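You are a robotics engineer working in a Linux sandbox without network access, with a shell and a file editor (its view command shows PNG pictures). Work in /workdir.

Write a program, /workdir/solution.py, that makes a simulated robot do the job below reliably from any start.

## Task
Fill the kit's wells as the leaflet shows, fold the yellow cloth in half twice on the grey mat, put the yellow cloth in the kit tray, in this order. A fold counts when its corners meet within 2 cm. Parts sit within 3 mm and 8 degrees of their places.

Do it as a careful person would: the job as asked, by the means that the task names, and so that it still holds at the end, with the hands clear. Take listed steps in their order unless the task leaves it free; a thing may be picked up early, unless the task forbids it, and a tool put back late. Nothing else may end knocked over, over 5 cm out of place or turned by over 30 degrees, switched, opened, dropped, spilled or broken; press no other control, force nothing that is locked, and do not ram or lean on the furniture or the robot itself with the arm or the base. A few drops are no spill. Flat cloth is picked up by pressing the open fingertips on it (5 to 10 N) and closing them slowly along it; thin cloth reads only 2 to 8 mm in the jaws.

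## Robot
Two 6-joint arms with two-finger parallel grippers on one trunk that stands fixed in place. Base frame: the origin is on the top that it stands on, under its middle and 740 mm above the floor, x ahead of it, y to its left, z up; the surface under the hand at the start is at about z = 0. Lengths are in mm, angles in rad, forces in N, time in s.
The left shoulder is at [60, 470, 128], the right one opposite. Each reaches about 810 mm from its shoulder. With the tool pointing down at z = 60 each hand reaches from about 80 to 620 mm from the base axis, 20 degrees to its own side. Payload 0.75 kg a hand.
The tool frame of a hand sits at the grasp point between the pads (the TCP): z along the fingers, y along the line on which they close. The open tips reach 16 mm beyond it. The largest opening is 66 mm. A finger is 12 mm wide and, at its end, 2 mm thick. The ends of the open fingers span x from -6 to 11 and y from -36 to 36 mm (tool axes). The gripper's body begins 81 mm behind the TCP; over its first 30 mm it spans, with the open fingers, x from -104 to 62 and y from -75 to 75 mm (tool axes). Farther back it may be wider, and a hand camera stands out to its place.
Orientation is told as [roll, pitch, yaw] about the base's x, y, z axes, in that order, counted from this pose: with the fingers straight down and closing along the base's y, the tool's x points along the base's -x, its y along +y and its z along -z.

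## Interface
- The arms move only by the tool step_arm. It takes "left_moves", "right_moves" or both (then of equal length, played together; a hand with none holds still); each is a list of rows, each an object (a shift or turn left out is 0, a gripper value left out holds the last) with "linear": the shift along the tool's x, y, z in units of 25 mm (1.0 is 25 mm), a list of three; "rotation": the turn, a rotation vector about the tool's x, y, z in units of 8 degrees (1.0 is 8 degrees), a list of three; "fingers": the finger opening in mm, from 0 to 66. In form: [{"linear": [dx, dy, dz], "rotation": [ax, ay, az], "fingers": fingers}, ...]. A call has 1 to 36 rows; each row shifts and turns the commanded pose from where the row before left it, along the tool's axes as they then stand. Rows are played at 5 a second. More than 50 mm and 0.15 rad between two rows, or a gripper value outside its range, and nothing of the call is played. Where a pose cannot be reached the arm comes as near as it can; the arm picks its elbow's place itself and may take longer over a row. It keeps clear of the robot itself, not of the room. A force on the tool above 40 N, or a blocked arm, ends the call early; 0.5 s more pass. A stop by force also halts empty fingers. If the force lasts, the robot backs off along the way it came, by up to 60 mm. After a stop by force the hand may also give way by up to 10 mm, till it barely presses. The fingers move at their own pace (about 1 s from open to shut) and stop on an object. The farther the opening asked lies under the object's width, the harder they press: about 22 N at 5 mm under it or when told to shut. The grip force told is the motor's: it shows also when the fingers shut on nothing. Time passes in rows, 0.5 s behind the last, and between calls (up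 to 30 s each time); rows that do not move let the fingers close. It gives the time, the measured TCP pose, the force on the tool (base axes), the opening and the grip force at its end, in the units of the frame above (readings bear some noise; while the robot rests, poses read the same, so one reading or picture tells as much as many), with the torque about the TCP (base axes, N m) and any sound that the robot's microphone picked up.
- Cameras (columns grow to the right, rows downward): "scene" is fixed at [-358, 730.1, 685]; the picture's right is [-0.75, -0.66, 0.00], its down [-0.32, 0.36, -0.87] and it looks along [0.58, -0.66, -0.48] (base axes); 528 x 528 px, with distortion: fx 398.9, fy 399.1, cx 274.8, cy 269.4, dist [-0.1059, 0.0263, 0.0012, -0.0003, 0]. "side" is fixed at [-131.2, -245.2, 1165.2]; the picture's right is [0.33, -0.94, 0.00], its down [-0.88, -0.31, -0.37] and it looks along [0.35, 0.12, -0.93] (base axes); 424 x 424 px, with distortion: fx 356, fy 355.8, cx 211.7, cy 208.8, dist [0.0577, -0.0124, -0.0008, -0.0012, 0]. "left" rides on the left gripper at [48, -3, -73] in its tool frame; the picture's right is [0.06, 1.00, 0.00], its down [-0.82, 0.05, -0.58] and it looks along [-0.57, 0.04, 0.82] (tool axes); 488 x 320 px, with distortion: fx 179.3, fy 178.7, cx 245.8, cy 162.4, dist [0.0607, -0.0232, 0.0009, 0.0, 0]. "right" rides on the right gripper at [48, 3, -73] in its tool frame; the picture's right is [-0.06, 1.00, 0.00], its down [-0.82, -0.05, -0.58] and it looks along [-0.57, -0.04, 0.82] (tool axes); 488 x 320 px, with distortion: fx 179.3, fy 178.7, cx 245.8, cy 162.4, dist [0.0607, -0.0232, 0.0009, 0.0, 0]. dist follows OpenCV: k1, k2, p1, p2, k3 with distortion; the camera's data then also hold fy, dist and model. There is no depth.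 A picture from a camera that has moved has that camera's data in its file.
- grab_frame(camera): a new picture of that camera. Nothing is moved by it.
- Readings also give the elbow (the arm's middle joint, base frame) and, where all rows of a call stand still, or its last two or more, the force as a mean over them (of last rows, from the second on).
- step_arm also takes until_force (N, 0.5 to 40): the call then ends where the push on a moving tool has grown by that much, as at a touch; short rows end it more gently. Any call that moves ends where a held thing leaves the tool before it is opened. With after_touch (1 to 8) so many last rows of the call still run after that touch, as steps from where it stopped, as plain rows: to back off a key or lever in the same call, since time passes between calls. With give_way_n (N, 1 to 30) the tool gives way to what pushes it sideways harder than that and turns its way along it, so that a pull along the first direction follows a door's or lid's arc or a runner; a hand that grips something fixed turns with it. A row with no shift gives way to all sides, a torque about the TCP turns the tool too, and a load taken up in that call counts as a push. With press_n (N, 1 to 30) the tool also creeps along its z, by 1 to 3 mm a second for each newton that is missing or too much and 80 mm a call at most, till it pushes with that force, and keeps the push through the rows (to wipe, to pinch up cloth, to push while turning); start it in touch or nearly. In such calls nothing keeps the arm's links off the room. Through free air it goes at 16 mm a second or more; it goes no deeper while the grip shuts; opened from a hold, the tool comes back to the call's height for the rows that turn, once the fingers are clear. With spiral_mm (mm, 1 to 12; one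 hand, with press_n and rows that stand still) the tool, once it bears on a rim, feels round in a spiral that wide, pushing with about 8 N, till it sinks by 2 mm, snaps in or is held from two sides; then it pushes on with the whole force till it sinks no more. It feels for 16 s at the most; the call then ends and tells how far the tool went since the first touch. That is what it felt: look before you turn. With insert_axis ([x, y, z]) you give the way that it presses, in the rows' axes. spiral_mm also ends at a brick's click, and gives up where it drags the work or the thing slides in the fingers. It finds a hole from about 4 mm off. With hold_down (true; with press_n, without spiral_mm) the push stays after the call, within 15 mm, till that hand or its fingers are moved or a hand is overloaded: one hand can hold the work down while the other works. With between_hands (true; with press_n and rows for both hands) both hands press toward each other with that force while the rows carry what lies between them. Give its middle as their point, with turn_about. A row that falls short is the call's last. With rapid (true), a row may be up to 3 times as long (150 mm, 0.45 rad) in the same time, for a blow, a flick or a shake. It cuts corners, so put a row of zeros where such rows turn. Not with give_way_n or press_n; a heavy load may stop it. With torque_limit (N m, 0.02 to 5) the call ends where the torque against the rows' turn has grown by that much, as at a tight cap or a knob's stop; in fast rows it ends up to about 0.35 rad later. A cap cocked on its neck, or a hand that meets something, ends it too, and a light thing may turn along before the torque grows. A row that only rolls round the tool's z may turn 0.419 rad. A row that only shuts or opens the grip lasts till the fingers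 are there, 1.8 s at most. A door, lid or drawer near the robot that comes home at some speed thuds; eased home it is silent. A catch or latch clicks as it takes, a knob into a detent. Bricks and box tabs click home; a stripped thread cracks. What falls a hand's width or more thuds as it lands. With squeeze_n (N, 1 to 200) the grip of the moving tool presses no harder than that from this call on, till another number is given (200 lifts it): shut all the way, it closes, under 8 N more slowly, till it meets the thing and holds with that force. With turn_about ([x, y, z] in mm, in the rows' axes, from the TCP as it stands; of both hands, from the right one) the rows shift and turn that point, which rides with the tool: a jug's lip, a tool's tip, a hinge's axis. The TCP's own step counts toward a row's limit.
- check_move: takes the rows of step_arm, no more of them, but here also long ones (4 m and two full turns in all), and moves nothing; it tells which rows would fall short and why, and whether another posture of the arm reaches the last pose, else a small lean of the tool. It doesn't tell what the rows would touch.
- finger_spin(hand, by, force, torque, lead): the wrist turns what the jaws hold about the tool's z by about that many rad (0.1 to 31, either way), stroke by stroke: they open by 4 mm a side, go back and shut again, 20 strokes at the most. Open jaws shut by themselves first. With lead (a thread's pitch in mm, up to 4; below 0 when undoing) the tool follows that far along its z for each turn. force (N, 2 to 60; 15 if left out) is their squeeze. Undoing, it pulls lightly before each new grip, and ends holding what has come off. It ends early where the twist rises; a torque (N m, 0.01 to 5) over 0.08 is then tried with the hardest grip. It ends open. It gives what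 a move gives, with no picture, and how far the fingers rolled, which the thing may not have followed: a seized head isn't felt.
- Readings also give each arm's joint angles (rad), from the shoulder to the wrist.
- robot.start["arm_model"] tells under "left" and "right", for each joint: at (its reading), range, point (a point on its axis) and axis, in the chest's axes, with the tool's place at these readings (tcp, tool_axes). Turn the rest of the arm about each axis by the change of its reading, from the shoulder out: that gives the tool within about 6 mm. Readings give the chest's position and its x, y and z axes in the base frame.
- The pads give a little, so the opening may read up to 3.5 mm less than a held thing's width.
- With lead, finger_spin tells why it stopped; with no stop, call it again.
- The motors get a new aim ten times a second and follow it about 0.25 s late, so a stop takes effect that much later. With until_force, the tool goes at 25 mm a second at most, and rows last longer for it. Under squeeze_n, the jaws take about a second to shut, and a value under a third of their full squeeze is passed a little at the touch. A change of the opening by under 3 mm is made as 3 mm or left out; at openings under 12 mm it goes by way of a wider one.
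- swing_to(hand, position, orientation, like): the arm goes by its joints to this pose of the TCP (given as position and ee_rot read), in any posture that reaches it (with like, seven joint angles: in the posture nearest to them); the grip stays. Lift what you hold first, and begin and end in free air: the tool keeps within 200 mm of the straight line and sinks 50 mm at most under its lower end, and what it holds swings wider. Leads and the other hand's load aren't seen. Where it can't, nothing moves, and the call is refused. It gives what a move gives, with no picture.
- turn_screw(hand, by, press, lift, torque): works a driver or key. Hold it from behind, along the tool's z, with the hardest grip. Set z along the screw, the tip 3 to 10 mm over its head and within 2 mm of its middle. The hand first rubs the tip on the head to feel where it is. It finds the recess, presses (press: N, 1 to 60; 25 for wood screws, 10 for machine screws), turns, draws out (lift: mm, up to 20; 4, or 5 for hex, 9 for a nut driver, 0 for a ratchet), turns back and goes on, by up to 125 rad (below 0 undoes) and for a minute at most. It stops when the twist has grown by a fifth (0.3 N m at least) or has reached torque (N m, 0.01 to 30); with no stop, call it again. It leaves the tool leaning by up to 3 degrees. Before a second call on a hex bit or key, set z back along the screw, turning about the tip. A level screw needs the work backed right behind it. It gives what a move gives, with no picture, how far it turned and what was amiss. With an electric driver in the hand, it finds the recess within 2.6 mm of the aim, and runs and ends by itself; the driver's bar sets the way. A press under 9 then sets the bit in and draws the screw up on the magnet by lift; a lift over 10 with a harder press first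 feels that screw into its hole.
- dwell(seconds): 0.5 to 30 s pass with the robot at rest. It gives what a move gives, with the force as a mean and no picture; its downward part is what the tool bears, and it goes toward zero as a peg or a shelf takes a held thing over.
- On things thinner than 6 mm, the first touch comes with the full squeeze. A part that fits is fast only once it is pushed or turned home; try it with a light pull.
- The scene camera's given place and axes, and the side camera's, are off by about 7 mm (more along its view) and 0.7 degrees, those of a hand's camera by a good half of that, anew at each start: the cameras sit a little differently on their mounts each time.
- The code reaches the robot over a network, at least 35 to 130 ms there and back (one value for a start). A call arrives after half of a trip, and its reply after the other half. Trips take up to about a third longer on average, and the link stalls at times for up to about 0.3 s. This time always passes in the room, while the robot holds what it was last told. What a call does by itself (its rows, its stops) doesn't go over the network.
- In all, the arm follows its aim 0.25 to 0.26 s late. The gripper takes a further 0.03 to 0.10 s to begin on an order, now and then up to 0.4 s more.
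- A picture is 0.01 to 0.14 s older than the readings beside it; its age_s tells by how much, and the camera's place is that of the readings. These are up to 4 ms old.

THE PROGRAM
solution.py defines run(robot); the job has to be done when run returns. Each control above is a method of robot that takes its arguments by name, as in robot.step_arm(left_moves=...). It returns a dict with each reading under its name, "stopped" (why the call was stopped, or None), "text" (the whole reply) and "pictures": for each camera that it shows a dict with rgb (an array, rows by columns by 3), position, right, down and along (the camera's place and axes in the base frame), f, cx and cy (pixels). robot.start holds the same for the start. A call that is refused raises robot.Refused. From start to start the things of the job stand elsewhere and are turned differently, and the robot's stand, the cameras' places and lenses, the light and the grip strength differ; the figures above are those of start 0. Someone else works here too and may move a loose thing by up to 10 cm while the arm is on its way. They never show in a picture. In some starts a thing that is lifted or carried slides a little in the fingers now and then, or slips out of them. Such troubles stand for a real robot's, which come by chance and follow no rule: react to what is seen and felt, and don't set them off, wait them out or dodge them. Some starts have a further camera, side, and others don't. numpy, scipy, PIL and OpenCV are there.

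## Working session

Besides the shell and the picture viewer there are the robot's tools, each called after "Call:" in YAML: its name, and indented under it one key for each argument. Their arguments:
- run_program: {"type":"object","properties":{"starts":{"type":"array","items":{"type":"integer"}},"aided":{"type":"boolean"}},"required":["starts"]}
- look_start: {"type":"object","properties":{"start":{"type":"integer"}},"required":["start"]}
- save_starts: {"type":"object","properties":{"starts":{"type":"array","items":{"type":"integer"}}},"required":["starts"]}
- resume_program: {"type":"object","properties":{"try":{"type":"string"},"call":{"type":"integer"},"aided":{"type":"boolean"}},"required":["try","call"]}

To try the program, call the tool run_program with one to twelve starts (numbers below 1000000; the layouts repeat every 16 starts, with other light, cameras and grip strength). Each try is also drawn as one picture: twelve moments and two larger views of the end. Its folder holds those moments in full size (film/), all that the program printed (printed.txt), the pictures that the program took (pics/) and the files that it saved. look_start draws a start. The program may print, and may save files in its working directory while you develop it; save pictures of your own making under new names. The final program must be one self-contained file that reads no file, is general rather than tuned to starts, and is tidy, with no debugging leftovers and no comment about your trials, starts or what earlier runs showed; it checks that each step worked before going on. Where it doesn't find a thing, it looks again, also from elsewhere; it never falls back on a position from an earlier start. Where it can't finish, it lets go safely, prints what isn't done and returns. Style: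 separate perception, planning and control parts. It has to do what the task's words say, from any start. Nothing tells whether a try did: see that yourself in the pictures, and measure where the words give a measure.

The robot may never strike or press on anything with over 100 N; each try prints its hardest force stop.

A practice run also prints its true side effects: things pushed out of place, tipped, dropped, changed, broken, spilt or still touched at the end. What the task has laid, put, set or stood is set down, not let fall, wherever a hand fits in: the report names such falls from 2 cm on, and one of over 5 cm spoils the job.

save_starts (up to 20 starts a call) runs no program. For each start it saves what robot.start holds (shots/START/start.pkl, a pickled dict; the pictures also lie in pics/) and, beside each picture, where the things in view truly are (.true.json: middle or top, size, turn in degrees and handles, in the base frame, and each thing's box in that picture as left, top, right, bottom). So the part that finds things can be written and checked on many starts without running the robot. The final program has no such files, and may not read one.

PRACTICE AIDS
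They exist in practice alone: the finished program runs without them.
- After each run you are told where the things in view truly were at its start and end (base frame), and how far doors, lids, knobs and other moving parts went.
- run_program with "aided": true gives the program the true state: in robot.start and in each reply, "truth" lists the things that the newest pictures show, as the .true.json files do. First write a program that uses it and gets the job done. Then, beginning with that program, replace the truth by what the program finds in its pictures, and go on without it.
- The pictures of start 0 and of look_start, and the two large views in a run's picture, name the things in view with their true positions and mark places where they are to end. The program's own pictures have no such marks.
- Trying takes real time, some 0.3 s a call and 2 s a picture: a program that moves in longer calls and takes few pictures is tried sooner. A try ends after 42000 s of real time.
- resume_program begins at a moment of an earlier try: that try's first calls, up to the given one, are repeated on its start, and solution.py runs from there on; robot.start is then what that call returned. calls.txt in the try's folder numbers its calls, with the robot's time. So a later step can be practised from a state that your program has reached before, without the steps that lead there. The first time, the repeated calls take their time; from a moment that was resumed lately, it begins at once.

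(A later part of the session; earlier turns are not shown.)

```bash
cd /workdir && cat src/10_geometry.py src/20_parts.py src/30_views.py
```

```text
"""Fill the cleaning kit's wells, fold the yellow cloth twice and lay it in the kit tray.

The file has five parts: geometry and the known shapes, perception, planning, control, and the job
that ties them together.  Lengths are in mm, angles in rad unless a name says otherwise.
"""
import contextlib
import copy
import itertools
from dataclasses import dataclass, field

import cv2
import numpy as np
from scipy.ndimage import gaussian_filter1d, map_coordinates, minimum_filter1d
from scipy.spatial import cKDTree
from scipy.spatial.distance import pdist
from scipy.spatial.transform import Rotation

# ======================================================================================
# Geometry and known shapes
# ======================================================================================

X, Y, Z = np.eye(3)
DEG = np.pi / 180
POINTING_DOWN = np.diag([-1.0, 1.0, -1.0])


class Unfinished(Exception):
    """A step of the job could not be done."""


class Hindered(Unfinished):
    """A move could not be made as planned; another may do."""


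def rotation(vector):
    return cv2.Rodrigues(np.asarray(vector, float))[0]


def rotation_vector(matrix):
    return Rotation.from_matrix(matrix).as_rotvec()


def norm(vectors):
    return np.linalg.norm(vectors, axis=-1)


def unit(vectors):
    vectors = np.asarray(vectors, float)
    return vectors / np.maximum(norm(vectors), 1e-9)[..., None]


def wrap(angle):
    return (angle + np.pi) % (2 * np.pi) - np.pi


def heading(angle):
    """Level unit vectors at these angles from the x axis."""
    return np.stack([np.cos(angle), np.sin(angle), np.zeros_like(angle, float)], -1)


def bearing(vector):
    return np.arctan2(vector[1], vector[0])


def at_height(point, z):
    return np.array([point[0], point[1], z], float)


def grid(*axes):
    return np.array(list(itertools.product(*axes)), float)


class Pose:
    """A rigid placement; calling it maps points from its own frame to the outer one."""

    def __init__(self, p=(0, 0, 0), R=np.eye(3)):
        self.p, self.R = np.array(p, float), np.array(R, float)

    def __call__(self, points):
        return np.asarray(points, float) @ self.R.T + self.p

    def __mul__(self, other):
        return Pose(self(other.p), self.R @ other.R)

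    def inverse(self):
        return Pose(-self.R.T @ self.p, self.R.T)

    def shifted(self, shift):
        return Pose(self.p + shift, self.R)

    def nudged(self, twist):
        """Shifted by twist[:3] and turned about its own origin by twist[3:]."""
        return Pose(self.p + twist[:3], rotation(twist[3:]) @ self.R)

    @property
    def yaw(self):
        return bearing(self.R[:, 0])

    @property
    def facing(self):
        """The yaw of a tool pose: the way that the hand's camera looks."""
        return wrap(bearing(self.R[:, 1]) - np.pi / 2)


def placed(x, y, yaw):
    """The pose of a thing that stands on the table."""
    return Pose([x, y, 0], rotation(yaw * Z))


def tool_pose(position, yaw, pitch=0.0, roll=0.0):
    """A tool pose; with no pitch and roll the fingers point down, and the camera looks along yaw."""
    return Pose(position, Rotation.from_euler("xyz", [roll, pitch, yaw]).as_matrix() @ POINTING_DOWN)


def robust_fit(residuals, start, prior, spread, scale, rounds=5):
    """Gauss-Newton fit that plays down residuals beyond scale; prior and spread hold each unknown."""
    x = np.array(start, float)
    for _ in range(rounds):
        r = residuals(x)
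        jacobian = np.array([residuals(x + step) - r for step in np.diag(spread * 1e-3)]).T * 1e3
        weight = 1 / (scale ** 2 + r ** 2) / 4
        hessian = jacobian.T @ (jacobian * weight[:, None]) + np.eye(len(x))
        x = x - spread * np.linalg.solve(hessian, jacobian.T @ (weight * r) + (x - prior) / spread)
    return x


class Arm:
    """Kinematics of one arm, and the errors by which its true pose differs from the one read.

    The errors are six joint offsets, two bends under the arm's weight, the shift and tilt of its
    foot and the shift and turn of the hand's camera.
    """

    ERROR_SPREAD = np.r_[np.array([1.5, 1, 1, 3, 2, 3, 0.5, 0.5]) * DEG, 3, 3, 2, 0.2 * DEG, 0.2 * DEG,
                         4, 4, 4, np.full(3, 0.4 * DEG)]
    ELBOW_LEAST_Y = -605.0

    def __init__(self, model, chest):
        joints = [0, 1, 3, 4, 5, 6]
        shoulder, elbow, wrist = np.array(model["point"])[[1, 3, 5]]
        self.shoulder = shoulder + chest
        self.upper, self.fore = norm(elbow - shoulder), norm(wrist - elbow)
        self.hand = norm(model["tcp"] - wrist)
        outward = np.cross(model["axis"][1], Z)
        self.bend = np.arctan2((elbow - shoulder) @ outward, (elbow - shoulder)[2]) - model["at"][1]
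        self.limits = np.array(model["range"])[joints]
        self.errors = np.zeros(len(self.ERROR_SPREAD))
        self.mount = None

    def elbow_and_wrist(self, q):
        outward = heading(q[0])
        upper, fore = q[1] + self.bend, q[1] + q[2]
        elbow = self.shoulder + self.upper * (np.sin(upper) * outward + np.cos(upper) * Z)
        return elbow, elbow + self.fore * (np.sin(fore) * outward + np.cos(fore) * Z)

    def read_pose(self, q):
        """The tool pose that the robot tells at these joint angles."""
        R = (rotation(q[0] * Z) @ rotation((q[1] + q[2]) * Y)
             @ rotation(q[3] * Z) @ rotation(q[4] * Y) @ rotation(q[5] * Z))
        return Pose(self.elbow_and_wrist(q)[1] + self.hand * R[:, 2], R)

    def read_joints(self, pose):
        """Inverse of read_pose, elbow up and wrist bent down; the arm is stretched if too short."""
        wrist = pose.p - self.hand * pose.R[:, 2] - self.shoulder
        reach = norm(wrist)
        cosines = np.array([self.upper ** 2 + reach ** 2 - self.fore ** 2, self.fore ** 2 + reach ** 2 - self.upper ** 2])
        raised, lowered = np.arccos(np.clip(cosines / (2 * reach * np.array([self.upper, self.fore])), -1, 1))
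        waist, slope = bearing(wrist), np.arccos(wrist[2] / reach)
        shoulder, fore = slope - raised - self.bend, slope + lowered
        W = (rotation(waist * Z) @ rotation(fore * Y)).T @ pose.R
        return np.array([waist, shoulder, fore - shoulder, np.arctan2(W[1, 2], W[0, 2]),
                         np.arccos(np.clip(W[2, 2], -1, 1)), np.arctan2(W[2, 1], -W[2, 0])])

    def levers(self, q):
        """How far the arm's weight hangs out from the shoulder and from the elbow, about 0 to 1."""
        fore = np.sin(q[1] + q[2])
        return np.array([0.6 * np.sin(q[1] + self.bend) + 0.4 * fore, fore])

    def joint_errors(self, q, errors):
        return errors[:6] + np.r_[0, errors[6:8] * (self.levers(q) - [0.5, 0.9]), 0, 0, 0]

    def foot_error(self, errors):
        tilt = rotation([errors[11], errors[12], 0])
        return Pose(errors[8:11] + self.shoulder - tilt @ self.shoulder, tilt)

    def true_pose(self, q, errors=None):
        errors = self.errors if errors is None else errors
        return self.foot_error(errors) * self.read_pose(q + self.joint_errors(q, errors))

    def true_mount(self, errors=None):
        """The hand camera's pose in the tool frame."""
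        return self.mount.nudged((self.errors if errors is None else errors)[13:])

    def joints(self, pose):
        """The joint readings at which the tool truly has this pose."""
        q = self.read_joints(self.foot_error(self.errors).inverse() * pose)
        return q - self.joint_errors(q, self.errors)

    def least_lean(self, waist):
        """How far the shoulder may turn back before the elbow comes near the wall."""
        return -self.bend - np.arcsin(min((self.shoulder[1] - self.ELBOW_LEAST_Y) / (self.upper * max(np.sin(waist), 1e-3)), 1))

    def margin(self, q):
        """The least angle left to a joint's end, the wall, a stretched elbow or a straight wrist."""
        return min((q - self.limits[:, 0]).min(), (self.limits[:, 1] - q).min(), q[1] - self.least_lean(q[0]),
                   q[2] - self.bend - 0.2, q[4] - 0.2, 2.0 - abs(q[3]))

    def within_reach(self, q):
        least = [-9, self.least_lean(q[0]), self.bend + 0.1, -9, -9, -9]
        return np.clip(q, np.maximum(self.limits[:, 0] + 0.02, least), self.limits[:, 1] - 0.02)

    def surfaces(self, q, body):
        """Points on the forearm and those of body, given in the tool frame: where they truly are, and where the robot takes them to be."""
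        elbow, wrist = self.elbow_and_wrist(q)
        side = np.cross(Z, heading(q[0]))
        under = unit(np.cross(wrist - elbow, side))
        forearm = np.linspace(elbow, wrist, 14)[:, None] + 35 * np.array([side, -side, under, -under])
        return np.array([np.r_[pose(body), forearm.reshape(-1, 3)] for pose in (self.true_pose(q), self.read_pose(q))])


# A finger's cross-sections in the tool frame: z, least x, greatest x, thickness beyond the opening.
FINGER_SECTIONS = [(16, -1, 9, 2), (-10, -10, 17, 12), (-40, -20, 34, 24), (-70, -20, 30, 24)]
# A finger as the hand's camera sees it: two convex pieces, with y counted from the opening.
FINGER_PIECES = np.array([[(9.3, 0, 16.3), (-1, 0, 16.3), (9.3, 2, 16.3), (15, 11, -10), (17.5, 17, -27), (-25, 5, -60), (0, 30, -55)],
                          [(17, 14, -20), (17.5, 17, -27), (20, 30, -36), (17, 60, -40), (-20, 110, -58), (-25, 5, -60), (0, 5, -20)]])
TIP = np.array([4.0, 0.0, 16.0])
PAD = np.array([4.0, 0.0, 10.0])
FULL_GAP = 66.0

TRAY_RIM = np.array([133.4, 127.8, 30.4])
TRAY_FOOT = np.array([130.2, 126.1, 5.0])
TRAY_INSIDE = np.array([129.2, 123.5])
TRAY_FLOOR = 4.0
FOAM_FRONT, FOAM_TOP = 65.7, 28.5
WELLS_X = 100.5
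MAT_HALF = np.array([310.0, 460.0, 0.0])
LEAFLET_HALF = np.array([96.5, 210.0, 0.0])
LEAFLET_HEIGHT = 265.0
CLOTH_SIDE = 300.0


def hand_points(gap):
    """Points on those faces of a hand that can meet something, in the tool frame."""
    sections = np.array(FINGER_SECTIONS[::-1], float)
    fingers = []
    for z in (16, 7, -2, -11, -21, -32, -44, -57):
        low, high, thick = (np.interp(z, sections[:, 0], column) for column in sections.T[1:])
        sides = gap / 2 + np.linspace(0, thick, 2 + int(thick / 13))
        fingers.append(grid(np.linspace(low, high, 2 + int((high - low) / 13)), np.r_[sides, -sides], [z]))
    wrist = [48 * heading(np.arange(12) * np.pi / 6) + z * Z for z in (-125, -160, -195, -230)]
    return np.concatenate(fingers + wrist + [grid(np.linspace(-22, 28, 5), np.linspace(-78, 78, 13), [-72]),
                                             grid([40, 52, 64], [-18, -6, 6, 18], [-68]),
                                             grid(np.linspace(-112, -36, 7), np.linspace(-33, 33, 6), [-85]),
                                             grid([-112, 66], [-30, 0, 30], [-115, -145])])


@dataclass(eq=False)
class Part:
    """A round part of the kit and its well.

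    The profile runs from the foot up: height, radius, and the colour of the band below that height.
    The mark is the colour by which the part is found.
    """
    name: str
    well_y: float
    well_radius: float
    grip_height: float
    mark: str
    profile: list

    def __post_init__(self):
        self.heights, self.radii = np.array([ring[:2] for ring in self.profile], float).T
        self.height, self.radius = self.heights[-1], self.radii.max()
        self.well = Pose([WELLS_X, self.well_y, TRAY_FLOOR])

    def radius_at(self, z):
        return np.interp(z, self.heights, self.radii, left=0, right=0)

    def colour_at(self, z):
        return self.profile[np.clip(np.searchsorted(self.heights, z), 1, len(self.profile) - 1)][2]

    def rings(self, heights, spokes=12, beyond=0.0):
        """Points round the part at these heights, on its surface or so far beyond it."""
        z, angle = grid(heights, np.arange(spokes) * 2 * np.pi / spokes).T
        return (self.radius_at(z)[:, None] + beyond) * heading(angle) + z[:, None] * Z

    def is_clear(self, points, eye, reaches, room):
        """Whether the line from each point toward the eye stays that much outside the part at these reaches."""
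        line = points[:, None] + unit(eye - points)[:, None] * reaches[:, None]
        inside = (line[..., 2] > 0) & (line[..., 2] < self.height)
        return ~(inside & (norm(line[..., :2]) < self.radius_at(line[..., 2]) + room)).any(1)


# In the order of the leaflet's steps.
PARTS = [
    Part("swab tube", -57.6, 13.73, 62, "purple",
         [(0, 12.1, "pale"), (1, 13.1, "pale"), (71.7, 13.1, "pale"), (83.5, 13.1, "purple")]),
    Part("air blower", -9.6, 19.85, 38, "black",
         [(0, 16.1, "black"), (3.5, 17, "black"), (7.5, 17.9, "black"), (12.3, 18.7, "black"), (18, 19.1, "black"),
          (23.6, 19.2, "black"), (29.3, 18.8, "black"), (35, 18, "black"), (40.7, 16.6, "black"), (45.4, 15, "black"),
          (50.2, 12.7, "black"), (54, 10.1, "black"), (57.8, 6.1, "black"), (65.5, 6.1, "steel"), (69.5, 3, "steel"),
          (97.3, 1.5, "steel")]),
    Part("dust brush", -99.4, 11.16, 41, "red",
         [(0, 9, "red"), (1, 10, "red"), (37.6, 10, "red"), (50.4, 9.5, "steel"), (69, 11.7, "black")]),
    Part("spray bottle", 98.6, 17.28, 52, "green",
         [(0, 15.6, "pale"), (1, 16.6, "pale"), (65.3, 16.6, "pale"), (76.7, 10.5, "pale"), (99.5, 10.5, "green")]),
    Part("putty jar", 45.4, 22.95, 37, "orange",
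         [(0, 21, "rust"), (1, 22, "rust"), (8.6, 22, "rust"), (30, 22, "pale"), (44.7, 22, "orange")]),
]


# ======================================================================================
# Perception: pictures
# ======================================================================================

class View:
    """A picture with its lens and the best known pose of its camera."""

    def __init__(self, picture):
        self.rgb = np.asarray(picture["rgb"], np.float32)
        self.focal = np.array([picture["f"], picture.get("fy", picture["f"])], float)
        self.centre = np.array([picture["cx"], picture["cy"]], float)
        self.distortion = np.array(picture.get("dist", np.zeros(5)), float)
        axes = Rotation.from_matrix(np.array([picture["right"], picture["down"], picture["along"]]).T)
        self.pose = self.read_pose = Pose(picture["position"], axes.as_matrix())
        self.hidden = np.zeros(self.rgb.shape[:2], np.uint8)
        self.hand = self.joints = self.gap = None
        self._colours = {}

    def project(self, points, pose=None):
        """Pixels of points; those behind the camera land far outside the picture."""
        local = (pose or self.pose).inverse()(points)
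        depth = np.maximum(local[..., 2], 1e-3)
        x, y = local[..., 0] / depth, local[..., 1] / depth
        k1, k2, p1, p2, k3 = self.distortion
        bx, by = np.clip(x, -2, 2), np.clip(y, -2, 2)
        r2 = np.minimum(x * x + y * y, 3.2)
        gain = 1 + r2 * (k1 + r2 * (k2 + r2 * k3))
        return self.centre + self.focal * np.stack([x * gain + 2 * p1 * bx * by + p2 * (r2 + 2 * bx * bx),
                                                    y * gain + p1 * (r2 + 2 * by * by) + 2 * p2 * bx * by], -1)

    def hide(self, points, pose=None, border=3):
        """Marks the outline of a convex thing as hiding what lies behind it."""
        pixels = np.clip(self.project(points, pose), -3000, 3000).astype(np.int32)
        hull = cv2.convexHull(pixels)
        cv2.fillConvexPoly(self.hidden, hull, 1)
        cv2.polylines(self.hidden, [hull], True, 1, 2 * border)

    def hide_small(self, points, radius):
        """Marks balls of this radius round the points as hiding what lies behind them."""
        depths = self.pose.inverse()(points)[:, 2]
        for pixel, depth in zip(self.project(points[depths > 30]), depths[depths > 30]):
            cv2.circle(self.hidden, tuple(np.clip(pixel, -999, 999).astype(int).tolist()), int(self.focal[0] * radius / depth) + 1, 1, -1)

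    def hide_fingers(self, mount, border=3, least_x=-np.inf):
        """Starts the hidden area anew with the hand's fingers, as far as they lie beyond least_x."""
        self.hidden = np.zeros_like(self.hidden)
        for side, piece in itertools.product((1, -1), np.maximum(FINGER_PIECES, [least_x, -np.inf, -np.inf])):
            self.hide((piece + self.gap / 2 * Y) * [1, side, 1], mount, border)

    def lookup(self, image, pixels):
        """The image's values at these pixels, and whether each is in the picture and not hidden."""
        height, width = self.hidden.shape
        u, v = np.rint(np.clip(pixels[..., 0], 0, width - 1)).astype(int), np.rint(np.clip(pixels[..., 1], 0, height - 1)).astype(int)
        seen = (u > 0) & (u < width - 1) & (v > 0) & (v < height - 1) & (self.hidden[v, u] == 0)
        return image[v, u], seen

    @property
    def balanced(self):
        """The picture with its colour cast and brightness taken out, the grey mat being 1."""
        if "balanced" not in self._colours:
            colours, seen = self.lookup(self.rgb, self.project(grid(range(0, 440, 15), range(-500, 380, 15), [0])))
            grey = seen & (np.ptp(colours, axis=1) < 0.25 * colours.max(1)) & (colours.mean(1) > 70)
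            samples = colours[grey & (colours.max(1) < 248)], colours[grey]
            mat = next((np.median(sample, 0) for sample in samples if len(sample) > 20), np.array([135, 135, 145]))
            self._colours["balanced"] = (self.rgb / mat).astype(np.float32)
        return self._colours["balanced"]

    @property
    def yellowness(self):
        """About 1 on the cloth and 0 on the mat, and in proportion where the two blend."""
        r, g, b = np.moveaxis(self.balanced, -1, 0)
        light = cv2.GaussianBlur((r + g + b) / 3, (0, 0), 1.5) + 0.1
        return cv2.GaussianBlur((g - b - 2 * np.maximum(r - g - 0.35 * light, 0) - 2 * np.maximum(g - r - 0.1 * light, 0)) / light, (0, 0), 0.5)

    def colour(self, name):
        """A map from -1 to 1 of how much each pixel is of the named colour; "not blue" and such work too."""
        if name.startswith("not "):
            return -self.colour(name[4:])
        if name not in self._colours:
            r, g, b = np.moveaxis(cv2.GaussianBlur(self.balanced, (0, 0), 0.7), -1, 0)
            light = (r + g + b) / 3
            tests = COLOURS[name](r / (light + 0.1), g / (light + 0.1), b / (light + 0.1), light)
            self._colours[name] = np.clip(np.min(tests, 0) / 0.08, -1, 1).astype(np.float32)
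        return self._colours[name]


# Each colour is a list of tests that must be positive, on the shares of r, g and b and on the lightness.
COLOURS = {
    "blue": lambda r, g, b, light: [b - r - 0.33, g - r - 0.08, b - g, light - 0.3],
    "wood": lambda r, g, b, light: [r - b - 0.22, 0.7 - (r - b), light - 0.75],
    "mat": lambda r, g, b, light: [0.16 - abs(r - b), 0.16 - abs(g - b), light - 0.62, 1.28 - light],
    "white": lambda r, g, b, light: [0.3 - abs(r - b), light - 1.28],
    "dark": lambda r, g, b, light: [0.3 - abs(r - b), 0.58 - light],
    "black": lambda r, g, b, light: [0.3 - abs(r - b), 0.3 * (0.45 - light)],
    "yellow": lambda r, g, b, light: [g - b - 0.45, 0.42 - (r - g), r - g + 0.1],
    "orange": lambda r, g, b, light: [r - g - 0.42, g - b - 0.12],
    "red": lambda r, g, b, light: [r - g - 0.35, 0.15 - abs(g - b)],
    "green": lambda r, g, b, light: [g - r - 0.25, g - b - 0.05],
    "purple": lambda r, g, b, light: [b - g - 0.28, r - g - 0.05],
}


def likeness(view, template, place):
    """How well a view agrees with a template, a list of (colour, points), for each of many places.

    place maps the template's points to an array of places by points by 3.
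    """
    total = 0
    for colour, points in template:
        values, seen = view.lookup(view.colour(colour), view.project(place(points)))
        total = total + (values * seen).sum(-1)
    return total


def likeness_on_table(views, template, places):
    """The same summed over views, for places given as rows of x, y and yaw."""
    forward = heading(places[:, 2])[:, None]
    left, origin = np.cross(Z, forward), (places * [1, 1, 0])[:, None]
    spread = {id(p): origin + p[:, :1] * forward + p[:, 1:2] * left + p[:, 2:] * Z for _, p in template}
    return sum((likeness(view, template, lambda points: spread[id(points)]) for view in views), np.zeros(len(places)))


def search_table(views, template, xs, ys, yaws, tries=1):
    """The best place of a template: on a grid, then on a finer grid round each of the best few."""
    places, results = grid(xs, ys, yaws), []
    steps = np.array([axis[1] - axis[0] for axis in (xs, ys, yaws)])
    coarse = likeness_on_table(views, template, places)
    for _ in range(tries):
        best = places[coarse.argmax()]
        coarse[(abs(places - best) < 1.5 * steps).all(1)] = -np.inf
        near = best + steps * grid(*[np.linspace(-1, 1, 9)] * 3)
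        scores = likeness_on_table(views, template, near)
        results.append((scores.max(), near[scores >= scores.max() - 0.02 * abs(scores.max())].mean(0)))
    return placed(*max(results, key=lambda result: result[0])[1])


@dataclass
class Edge:
    """Points on an edge of a thing, each with the edge's direction and a direction out of the thing."""
    points: np.ndarray
    along: np.ndarray
    outward: np.ndarray

    @staticmethod
    def line(start, end, outward, count):
        points = np.linspace(start, end, count)
        return Edge(points, np.tile(unit(points[-1] - points[0]), (count, 1)), np.tile(outward, (count, 1)))

    @staticmethod
    def circle(centre, radius, angles):
        outward = heading(angles)
        return Edge(centre + radius * outward, np.cross(Z, outward), outward)

    @staticmethod
    def joined(edges):
        return Edge(*(np.concatenate([getattr(e, name) for e in edges]) for name in ("points", "along", "outward")))


@dataclass
class Sighting:
    """Where a view shows the points of an edge; only the offset across the edge is known."""
    points: np.ndarray
    pixels: np.ndarray
    across: np.ndarray

    def misses(self, view, camera):
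        """Offsets in pixels, were the camera at this pose in the edge's own frame."""
        return ((view.project(self.points, camera) - self.pixels) * self.across).sum(1)

    @staticmethod
    def joined(sightings):
        return Sighting(*(np.concatenate([getattr(s, name) for s in sightings]) for name in ("points", "pixels", "across")))


def sight(view, camera, edge, image, reach, least_step, use_hidden=False):
    """Finds, within reach pixels of each point of an edge, where the image falls most steeply outward.

    In an image with several channels any change of colour counts.
    """
    pixels = view.project(edge.points, camera)
    seen = view.lookup(view.hidden, pixels)[1] | use_hidden
    edge, pixels = Edge(edge.points[seen], edge.along[seen], edge.outward[seen]), pixels[seen]
    along = unit(view.project(edge.points + 0.1 * edge.along, camera) - pixels)
    across = along[:, ::-1] * [-1, 1]
    across *= np.sign(((view.project(edge.points + 0.1 * edge.outward, camera) - pixels) * across).sum(1))[:, None]
    offsets = np.arange(-reach - 0.75, reach + 0.76, 0.25)
    spots = (pixels[:, None, None] + offsets[:, None, None] * across[:, None, None]
             + np.array([-1, 0, 1])[:, None] * along[:, None, None])
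    profile = np.stack([map_coordinates(channel, [spots[..., 1], spots[..., 0]], order=1, mode="nearest").mean(2)
                        for channel in np.moveaxis(np.atleast_3d(image), -1, 0)], -1)
    step, offsets = profile[:, :-6] - profile[:, 6:], offsets[3:-3]
    step = step[..., 0] if image.ndim == 2 else norm(step)
    peak, height = step.argmax(1), step.max(1)
    weight = np.maximum(step - height[:, None] / 2, 0) * (abs(offsets - offsets[peak, None]) < 1.6) + 1e-9
    found = pixels + across * (weight @ offsets / weight.sum(1))[:, None]
    good = (height > least_step) & (peak > 0) & (peak < len(offsets) - 1) & (view.lookup(view.hidden, found)[1] | use_hidden)
    return Sighting(edge.points[good], found[good], across[good])


def track(views, sighter, place, spread, reaches):
    """Fits a thing's pose, place(unknowns), to its edges; gives it and the count of edge points that agree."""
    def misses(x):
        frame = place(x).inverse()
        return np.concatenate([seen.misses(view, frame * view.pose) for view, seen in zip(views, found)])

    x = np.zeros(len(spread))
    for reach in reaches:
        found = [sighter(view, place(x).inverse() * view.pose, reach) for view in views]
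        x = robust_fit(misses, x, 0, np.array(spread, float), reach / 6, rounds=3)
    return place(x), int((abs(misses(x)) < 0.7).sum())


def on_table(pose):
    """The ways in which a thing can move on the table: along x, along y and in yaw."""
    return lambda x: pose.nudged(np.array([x[0], x[1], 0, 0, 0, x[2]]))
```

```bash
cd /workdir && cat src/35_scene.py src/40_find_parts.py; ls runs/042_start186 runs/042_start186/film; ls runs/042_start186/pics | wc -l; head -5 runs/042_start186/calls.txt; df -h /workdir | tail -1
```

```text
# ======================================================================================
# Perception: tray, mat and leaflet, and the arms' calibration on them
# ======================================================================================

def outline(half, count):
    """Points round a level rectangle of these half sides, at the height half[2]."""
    run = np.linspace(-0.85, 0.85, count)
    return np.concatenate([grid([-1, 1], run, [1]), grid(run, [-1, 1], [1])]) * half


TRAY_TEMPLATE = [("blue", np.r_[grid(np.linspace(-120, 50, 4), [-112, -60, 60, 112], [15]), grid([-120, 50], [-20, 20], [15])]),
                 ("dark", grid([78, 124], np.linspace(-112, 112, 6), [FOAM_TOP])),
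                 ("not blue", outline(TRAY_RIM + [16, 16, -15], 5))]
MAT_TEMPLATE = [("not wood", outline(MAT_HALF - [12, 12, 0], 12)), ("wood", outline(MAT_HALF + [12, 12, 0], 12))]


def leaflet_face(up, across):
    """Points in the plane of the leaflet's front, by share of its height and by y."""
    spots = grid(up, across)
    return np.c_[LEAFLET_HALF[0] * (spots[:, 0] - 1), spots[:, 1], LEAFLET_HEIGHT * spots[:, 0]]


LEAFLET_TEMPLATE = [("white", np.r_[leaflet_face([0.03, 0.86], np.linspace(-200, 200, 9)),
                                    leaflet_face(np.linspace(0.1, 0.8, 6), [-204, 204])]),
                    ("not white", np.r_[grid([-LEAFLET_HALF[0] - 9], np.linspace(-200, 200, 12), [0]),
                                        leaflet_face(np.linspace(0.03, 0.3, 5), [-222, 222])])]


def tray_edges(eye):
    """The tray's edges that show from a point in its frame: those out of blue, and those out of black."""
    blue, black = [], []
    for axis, run in ((X, 112 * Y), (Y, 116 * X)):
        for outward in (axis, -axis):
            beyond = eye @ outward - TRAY_RIM @ axis
            if abs(beyond - 10) > 30:
                size = TRAY_RIM if beyond < 0 else TRAY_FOOT
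                middle = (outward + Z) * size
                blue.append(Edge.line(middle - run, middle + run, outward, 32))
    for corner, other, inward in (((1, -1), (1, 1), -X), ((1, 1), (0.6, 1), -Y), ((1, -1), (0.6, -1), Y)):
        start, end = (np.r_[ends * TRAY_INSIDE, FOAM_TOP] for ends in (np.array(corner), np.array(other)))
        if (eye - start) @ inward < 0:
            start, end = at_height(start, TRAY_RIM[2]), at_height(end, TRAY_RIM[2])
        blue.append(Edge.line(start + 10 * unit(end - start), end - 4 * unit(end - start), inward, int(norm(end - start) / 6)))
    middle = np.array([FOAM_FRONT, 0, FOAM_TOP if eye[0] > FOAM_FRONT else TRAY_FLOOR])
    blue.append(Edge.line(middle - 116 * Y, middle + 116 * Y, X, 36))
    angles = np.linspace(0, 2 * np.pi, 20, endpoint=False)
    for part in PARTS:
        centre = np.array([WELLS_X, part.well_y, FOAM_TOP])
        rim = centre + part.well_radius * heading(angles)
        on_floor = rim + (rim - eye) * (FOAM_TOP - TRAY_FLOOR) / (eye[2] - FOAM_TOP)
        beyond = norm((on_floor - centre)[:, :2]) - part.well_radius
        blue.append(Edge.circle(centre, part.well_radius, angles[beyond < -2.5]))
        black.append(Edge.circle(centre, part.well_radius, angles[beyond > 3.5]))
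    return Edge.joined(blue), Edge.joined(black)


def sight_tray(view, camera, reach):
    blue, black = tray_edges(camera.p)
    return Sighting.joined([sight(view, camera, blue, view.rgb[..., 2] - view.rgb[..., 0], reach, 12),
                            sight(view, camera, black, -view.rgb.mean(2), min(reach, 3), 6)])


def sight_mat(view, camera, reach):
    edges = [Edge.line(outward * MAT_HALF - 0.95 * run * MAT_HALF, outward * MAT_HALF + 0.95 * run * MAT_HALF, outward, 40)
             for outward, run in ((X, Y), (-X, Y), (Y, X), (-Y, X))]
    return sight(view, camera, Edge.joined(edges), view.rgb[..., 2] - view.rgb[..., 0], reach, 14)


def finger_edges(gap):
    edges = []
    for side in (1, -1):
        near, far, back, outer, flank = np.array([[9.1, 0, 16], [-0.9, 0, 16], [-15.1, 3.3, -30], [9.1, 1.5, 16], [14.8, 10.8, -10]]) * [1, side, 1] + side * gap / 2 * Y
        for start, end, outward, count in ((near, far, Z, 6), (far, back, -X, 12), (outer, flank, X + side * Y, 12)):
            edges.append(Edge.line(start + 0.15 * (end - start), end - 0.15 * (end - start), outward, count))
    return Edge.joined(edges)


def sight_fingers(views, mount):
    """The open fingers' outline in the median of a hand's views, where all else is blurred away."""
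    view, grey = views[0], np.median([v.rgb.mean(2) for v in views], 0)
    edge = finger_edges(view.gap)
    shifts = grid(*[range(-12, 13)] * 3)
    inside, outside = (view.lookup(np.minimum(grey, 110), view.project(edge.points + sign * 1.5 * edge.outward - shifts[:, None], mount))[0]
                       for sign in (-1, 1))
    twist, spread = np.r_[shifts[(outside - inside).sum(1).argmax()], 0, 0, 0], Arm.ERROR_SPREAD[13:]
    for reach in (5, 2.5):
        found = sight(view, mount.nudged(twist), edge, -grey, reach, 12, use_hidden=True)
        twist = robust_fit(lambda x: found.misses(view, mount.nudged(x)), twist, 0, spread, reach / 10)
    return found, twist


@dataclass
class Scene:
    """What is known of the things on the table."""
    tray: Pose = None
    mat: Pose = None
    leaflet: Pose = None
    parts: dict = field(default_factory=dict)
    seated: list = field(default_factory=list)

    def set_tray(self, tray):
        """Gives the tray a new pose; the parts in its wells go with it."""
        for part in self.seated:
            self.parts[part] = tray * self.tray.inverse() * self.parts[part]
        self.tray = tray

    def floor_at(self, point):
        return TRAY_FLOOR * (abs(self.tray.inverse()(point)[:2]) < TRAY_INSIDE).all()


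def turned_onto_mat(view, mat):
    """The view's pose, turned by up to some degrees so that the mat lies where the view shows it."""
    turns = grid(*[np.arange(-7, 7.1, 1) * DEG] * 3)
    matrices = Rotation.from_rotvec(turns).as_matrix()
    scores = likeness(view, MAT_TEMPLATE, lambda points: (mat(points) - view.pose.p) @ matrices + view.pose.p)
    scores = scores - 0.1 * (norm(turns) / DEG) ** 2
    return view.pose.nudged(np.r_[0, 0, 0, turns[scores > scores.max() - 1].mean(0)])


def adjust(arms, views, fingers, landmarks, reaches):
    """Fits the arms' errors and the poses of landmarks, given as {sighter: pose}, to all views at once.

    Sets the errors and the views' poses; gives the landmarks' poses and how many of their edge points agree in each view.
    """
    count = len(Arm.ERROR_SPREAD) * len(arms)
    spread = np.r_[np.tile(Arm.ERROR_SPREAD, len(arms)), [50, 50, 0.2] * len(landmarks)]
    x = np.r_[np.concatenate([arm.errors for arm in arms.values()]), np.zeros(3 * len(landmarks))]

    def unpack(x):
        errors = dict(zip(arms, x[:count].reshape(len(arms), -1)))
        cameras = [arms[v.hand].true_pose(v.joints, errors[v.hand]) * arms[v.hand].true_mount(errors[v.hand]) for v in views]
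        return errors, cameras, [on_table(pose)(move) for pose, move in zip(landmarks.values(), x[count:].reshape(-1, 3))]

    def misses(x):
        errors, cameras, poses = unpack(x)
        result = [np.concatenate([seen.misses(view, pose.inverse() * camera) for seen, pose in zip(found, poses)])
                  for found, view, camera in zip(sightings, views, cameras)]
        return result + [2 * seen.misses(view, arms[view.hand].true_mount(errors[view.hand])) for view, seen in fingers]

    poses = list(landmarks.values())
    for reach in reaches:
        sightings = [[sighter(view, pose.inverse() * view.pose, reach) for sighter, pose in zip(landmarks, poses)] for view in views]
        x = robust_fit(lambda x: np.concatenate(misses(x)), x, 0, spread, reach / 6, rounds=3)
        errors, _, poses = unpack(x)
        set_errors(arms, views, errors)
    return poses, np.array([(abs(found) < 0.7).sum() for found in misses(x)[:len(views)]])


def set_errors(arms, views, errors):
    """Gives the arms these errors, and their views the poses that follow."""
    for hand, arm in arms.items():
        arm.errors = errors[hand]
    for view in views:
        view.pose = arms[view.hand].true_pose(view.joints) * arms[view.hand].true_mount()
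        view.hide_fingers(arms[view.hand].true_mount())


def calibrate(arms, views):
    """Finds mat, tray and leaflet in the hands' views, and the arms' errors with which all views agree; None if they don't."""
    def fit_mat(mat, errors):
        set_errors(arms, views, errors)
        for view in views:
            view.pose = turned_onto_mat(view, mat)
        (mat,), agreeing = adjust(arms, views, fingers, {sight_mat: mat}, (12, 8, 4))
        return agreeing.sum(), mat, {hand: arm.errors for hand, arm in arms.items()}

    fingers, first_errors = [], {}
    for hand, arm in arms.items():
        own = [view for view in views if view.hand == hand]
        seen, twist = sight_fingers(own, arm.mount)
        fingers.append((own[0], seen))
        first_errors[hand] = np.r_[np.zeros(13), twist]
    set_errors(arms, views, first_errors)
    guess = search_table(views, MAT_TEMPLATE, np.arange(120, 420, 15), np.arange(-220, 100, 15), np.arange(-12, 13, 4) * DEG)
    fits = [fit_mat(guess.shifted(shift * X), first_errors) for shift in (0, 50, -50, 100, -100)]
    LOG("mats", [(int(fit[0]), round(fit[1].p[0])) for fit in fits])
    for _, mat, errors in sorted(fits, key=lambda fit: -fit[0]):
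        for _ in range(2):
            _, mat, errors = fit_mat(mat, errors)
        (mat, tray), agreeing = adjust(arms, views, fingers, {sight_mat: mat, sight_tray: find_tray(views)}, (8, 5, 2.5))
        LOG("agreeing", agreeing.sum())
        if all(agreeing[[view.hand == hand for view in views]].sum() > 650 for hand in arms):
            return Scene(tray, mat, find_leaflet(views))
    return None


def find_leaflet(views):
    return search_table(views, LEAFLET_TEMPLATE, np.arange(380, 640, 12), np.arange(-320, 240, 16), np.arange(-15, 16, 5) * DEG)


def find_tray(views):
    return search_table(views, TRAY_TEMPLATE, np.arange(0, 420, 24), np.arange(-420, 330, 24), np.arange(-180, 180, 12) * DEG, tries=6)


def fit_tray(views, tray, spread=3):
    """The tray's pose as close views show it, or None if it isn't about where it was."""
    pose, agreeing = track(views, sight_tray, on_table(tray), spread * np.array([1, 1, 1 / 300]), (6, 3, 2))
    LOG("tray fit", agreeing, pose.p - tray.p)
    return pose if agreeing >= 15 * len(views) ** 2 else None


# ======================================================================================
# Perception: the kit's parts
# ======================================================================================

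def part_edges(part, eye):
    """The outline and the rims of a part that show from a point in its frame."""
    heights, radii = np.r_[0, part.heights, part.height], np.r_[0, part.radii, 0]
    colours = ["foot"] + [ring[2] for ring in part.profile[1:]] + ["top"]
    normals = unit(np.c_[np.diff(heights), -np.diff(radii)])
    facing, distance, edges = bearing(eye), max(norm(eye[:2]), 1e-6), []
    needed = radii[:-1] * normals[:, 0] + (heights[:-1] - eye[2]) * normals[:, 1]
    angles = (np.arange(24) + 0.5) * np.pi / 12
    in_front = distance * normals[:, :1] * np.cos(angles) > needed[:, None]
    for band in range(1, len(normals)):
        z, radius, (out, up) = heights[band], radii[band], normals[band]
        marked = radius > 8 and colours[band - 1] != colours[band]
        ring = Edge.circle(z * Z, radius, facing + angles[(in_front[band - 1] != in_front[band]) | (marked & in_front[band])])
        middle = normals[band - 1] + normals[band]
        edges.append(Edge(ring.points, ring.along, middle[0] * ring.outward + middle[1] * Z))
        length = heights[band + 1] - z
        if length > 7 and abs(needed[band]) < distance * out:
            for side in heading(facing + np.array([1, -1]) * np.arccos(needed[band] / (distance * out))):
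                foot, head = radius * side + z * Z, radii[band + 1] * side + heights[band + 1] * Z
                edges.append(Edge.line(foot + 2 * unit(head - foot), head - 2 * unit(head - foot), out * side + up * Z, int(1 + length / 5)))
    edge = Edge.joined(edges)
    shown = part.is_clear(edge.points, eye, np.arange(1.0, 110, 2), -0.3)
    return Edge(edge.points[shown], edge.along[shown], edge.outward[shown])


def part_sighter(part):
    return lambda view, camera, reach: sight(view, camera, part_edges(part, camera.p), view.rgb, reach, 14)


def part_template(part, eye):
    """The coloured spots of a part that show from a point in its frame, and spots just beside them."""
    heights = np.arange(3, part.height - 2, 4)
    top = np.r_[[part.height * Z], part.rings([part.height], 8, -0.4 * part.radii[-1])]
    template = []
    for colour in sorted({ring[2] for ring in part.profile} & set(COLOURS)):
        own = [z for z in heights if part.colour_at(z) == colour]
        on = np.r_[part.rings(own), top[:len(top) * (part.colour_at(part.height) == colour)]]
        beside = np.r_[part.rings(own[::2], 16, 4), part.rings([max(own) + 2], 16, 4)]
        template += [(colour, on[part.is_clear(on, eye, np.arange(4.0, 110, 3), 1.2)]),
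                     ("not " + colour, beside[part.is_clear(beside, eye, np.arange(-110.0, 110, 3), 2)])]
    return template


def part_likeness(views, part, poses):
    """For each of some poses close together, how well the views agree with it; about 1 for each view that does."""
    origins, turns = np.array([pose.p for pose in poses]), np.array([pose.R.T for pose in poses])
    total = 0
    for view in views:
        template = [entry for entry in part_template(part, poses[len(poses) // 2].inverse()(view.pose.p)) if len(entry[1])]
        for colour, points in template:
            weight = 1 if colour.endswith(part.mark) else 0.3
            total = total + weight * (0.35 if colour.startswith("not") else 0.65) / len(points) * likeness(
                view, [(colour, points)], lambda points: points @ turns + origins[:, None])
    return total


def shows_colours(views, part, pose, above=0.0):
    """The share of the part's coloured spots in sight above a height that have their colour, and the count of those in sight."""
    agree = []
    for view in views:
        for colour, points in part_template(part, pose.inverse()(view.pose.p))[::2]:
            values, seen = view.lookup(view.colour(colour), view.project(pose(points)))
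            agree.extend(values[seen & (pose(points)[:, 2] > above)] > 0)
    return np.sum(agree) / max(len(agree), 1), len(agree)


def is_seen_at(views, part, seat):
    """Whether the views show the part standing out of its well."""
    share, count = shows_colours(views, part, seat, FOAM_TOP)
    LOG("seen", part.name, round(share, 2), count)
    return count >= 5 and share > 0.5


def fit_part(views, part, place, spread, axes):
    """The pose place(x) of a part by its edges, from x = 0 or from where on a grid its colours fit; None if not there."""
    options = grid(*axes)
    scores = part_likeness(views, part, [place(x) for x in options]) - 0.01 * norm(options / spread)
    fits = []
    for start, weight in ((0, 1.15), (options[scores.argmax()], 1)):
        pose, agreeing = track(views, part_sighter(part), lambda x: place(start + x), spread, (5, 3, 2))
        share, count = shows_colours(views, part, pose)
        if agreeing >= 15 and count >= 5 and share > 0.55:
            fits.append((weight * agreeing * share, pose))
    return max(fits, key=lambda fit: fit[0])[1] if fits else None


def fit_resting_part(views, part, pose, reach=12):
    shifts = np.arange(-reach, reach + 1, 2.0)
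    return fit_part(views, part, on_table(pose), [6, 6, 0.01], (shifts, shifts, [0]))


def fit_held_part(view, part, tool, hold):
    """The pose of a part in the tool frame; it may have slid in the fingers or swung about them."""
    def place(x):
        return tool * Pose(PAD).nudged(np.r_[x, 0]) * Pose(-PAD) * hold

    view = copy.copy(view)
    view.hide_fingers(tool.inverse() * view.pose, 2, PAD[0])
    pose = fit_part([view], part, place, [1.5, 1, 2, 0.02, 0.05],
                    (np.arange(-6, 7, 2), [-1.5, 0, 1.5], np.arange(-6, 19, 3), [0], np.arange(-18, 19, 3) * DEG))
    return pose and tool.inverse() * pose


def without_parts(view, scene):
    """Marks the parts as hiding what lies behind them in a view, and gives the view."""
    for part, pose in scene.parts.items():
        view.hide(pose(part.rings(part.heights)))
    return view


def search_part(views, part, scene):
    """Looks for a standing part all over the table and in the tray's bay; None if it isn't found."""
    heights = [z for z in np.arange(part.height - 1, 8, -6) if part.colour_at(z) == part.mark][:5]
    template = [(part.mark, np.r_[np.outer(heights, Z), part.rings(heights[:1], 4, -0.5 * part.radius_at(heights[0]))]),
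                ("not " + part.mark, part.rings(heights[-1:], 6, 16))]
    places = grid(np.arange(20, 640, 6), np.arange(-620, 400, 6), [0])
    places = places[room_for(scene, places[:, None] + 6 * Z, without=PARTS) > 5]
    scores = likeness_on_table(views, template, places)
    for _ in range(4):
        best = places[scores.argmax()]
        guess = Pose(at_height(best, scene.floor_at(best)))
        near = sorted((view for view in views if shows_colours([view], part, guess)[1] >= 5), key=lambda view: norm(view.pose.p - guess.p))
        pose = near and fit_resting_part(near[:5], part, guess, reach=8)
        if pose:
            return pose
        scores[norm(places - best) < 30] = -np.inf
    return None
runs/042_start186:
arch.pkl
calls.txt
film
film.png
log.pkl
log.txt
pics
printed.txt
prog_used.py
solution.py

runs/042_start186/film:
00_0s.png
01_21s.png
02_70s.png
03_97s.png
04_124s.png
05_154s.png
06_190s.png
07_236s.png
08_304s.png
09_377s.png
10_461s.png
11_526s.png
218
1 0.8 s swing_to
2 1.6 s swing_to
3 3.0 s step_arm
4 4.9 s step_arm
5 5.0 s grab_frame
/dev/vda        252G   22G   61G  26% /
```

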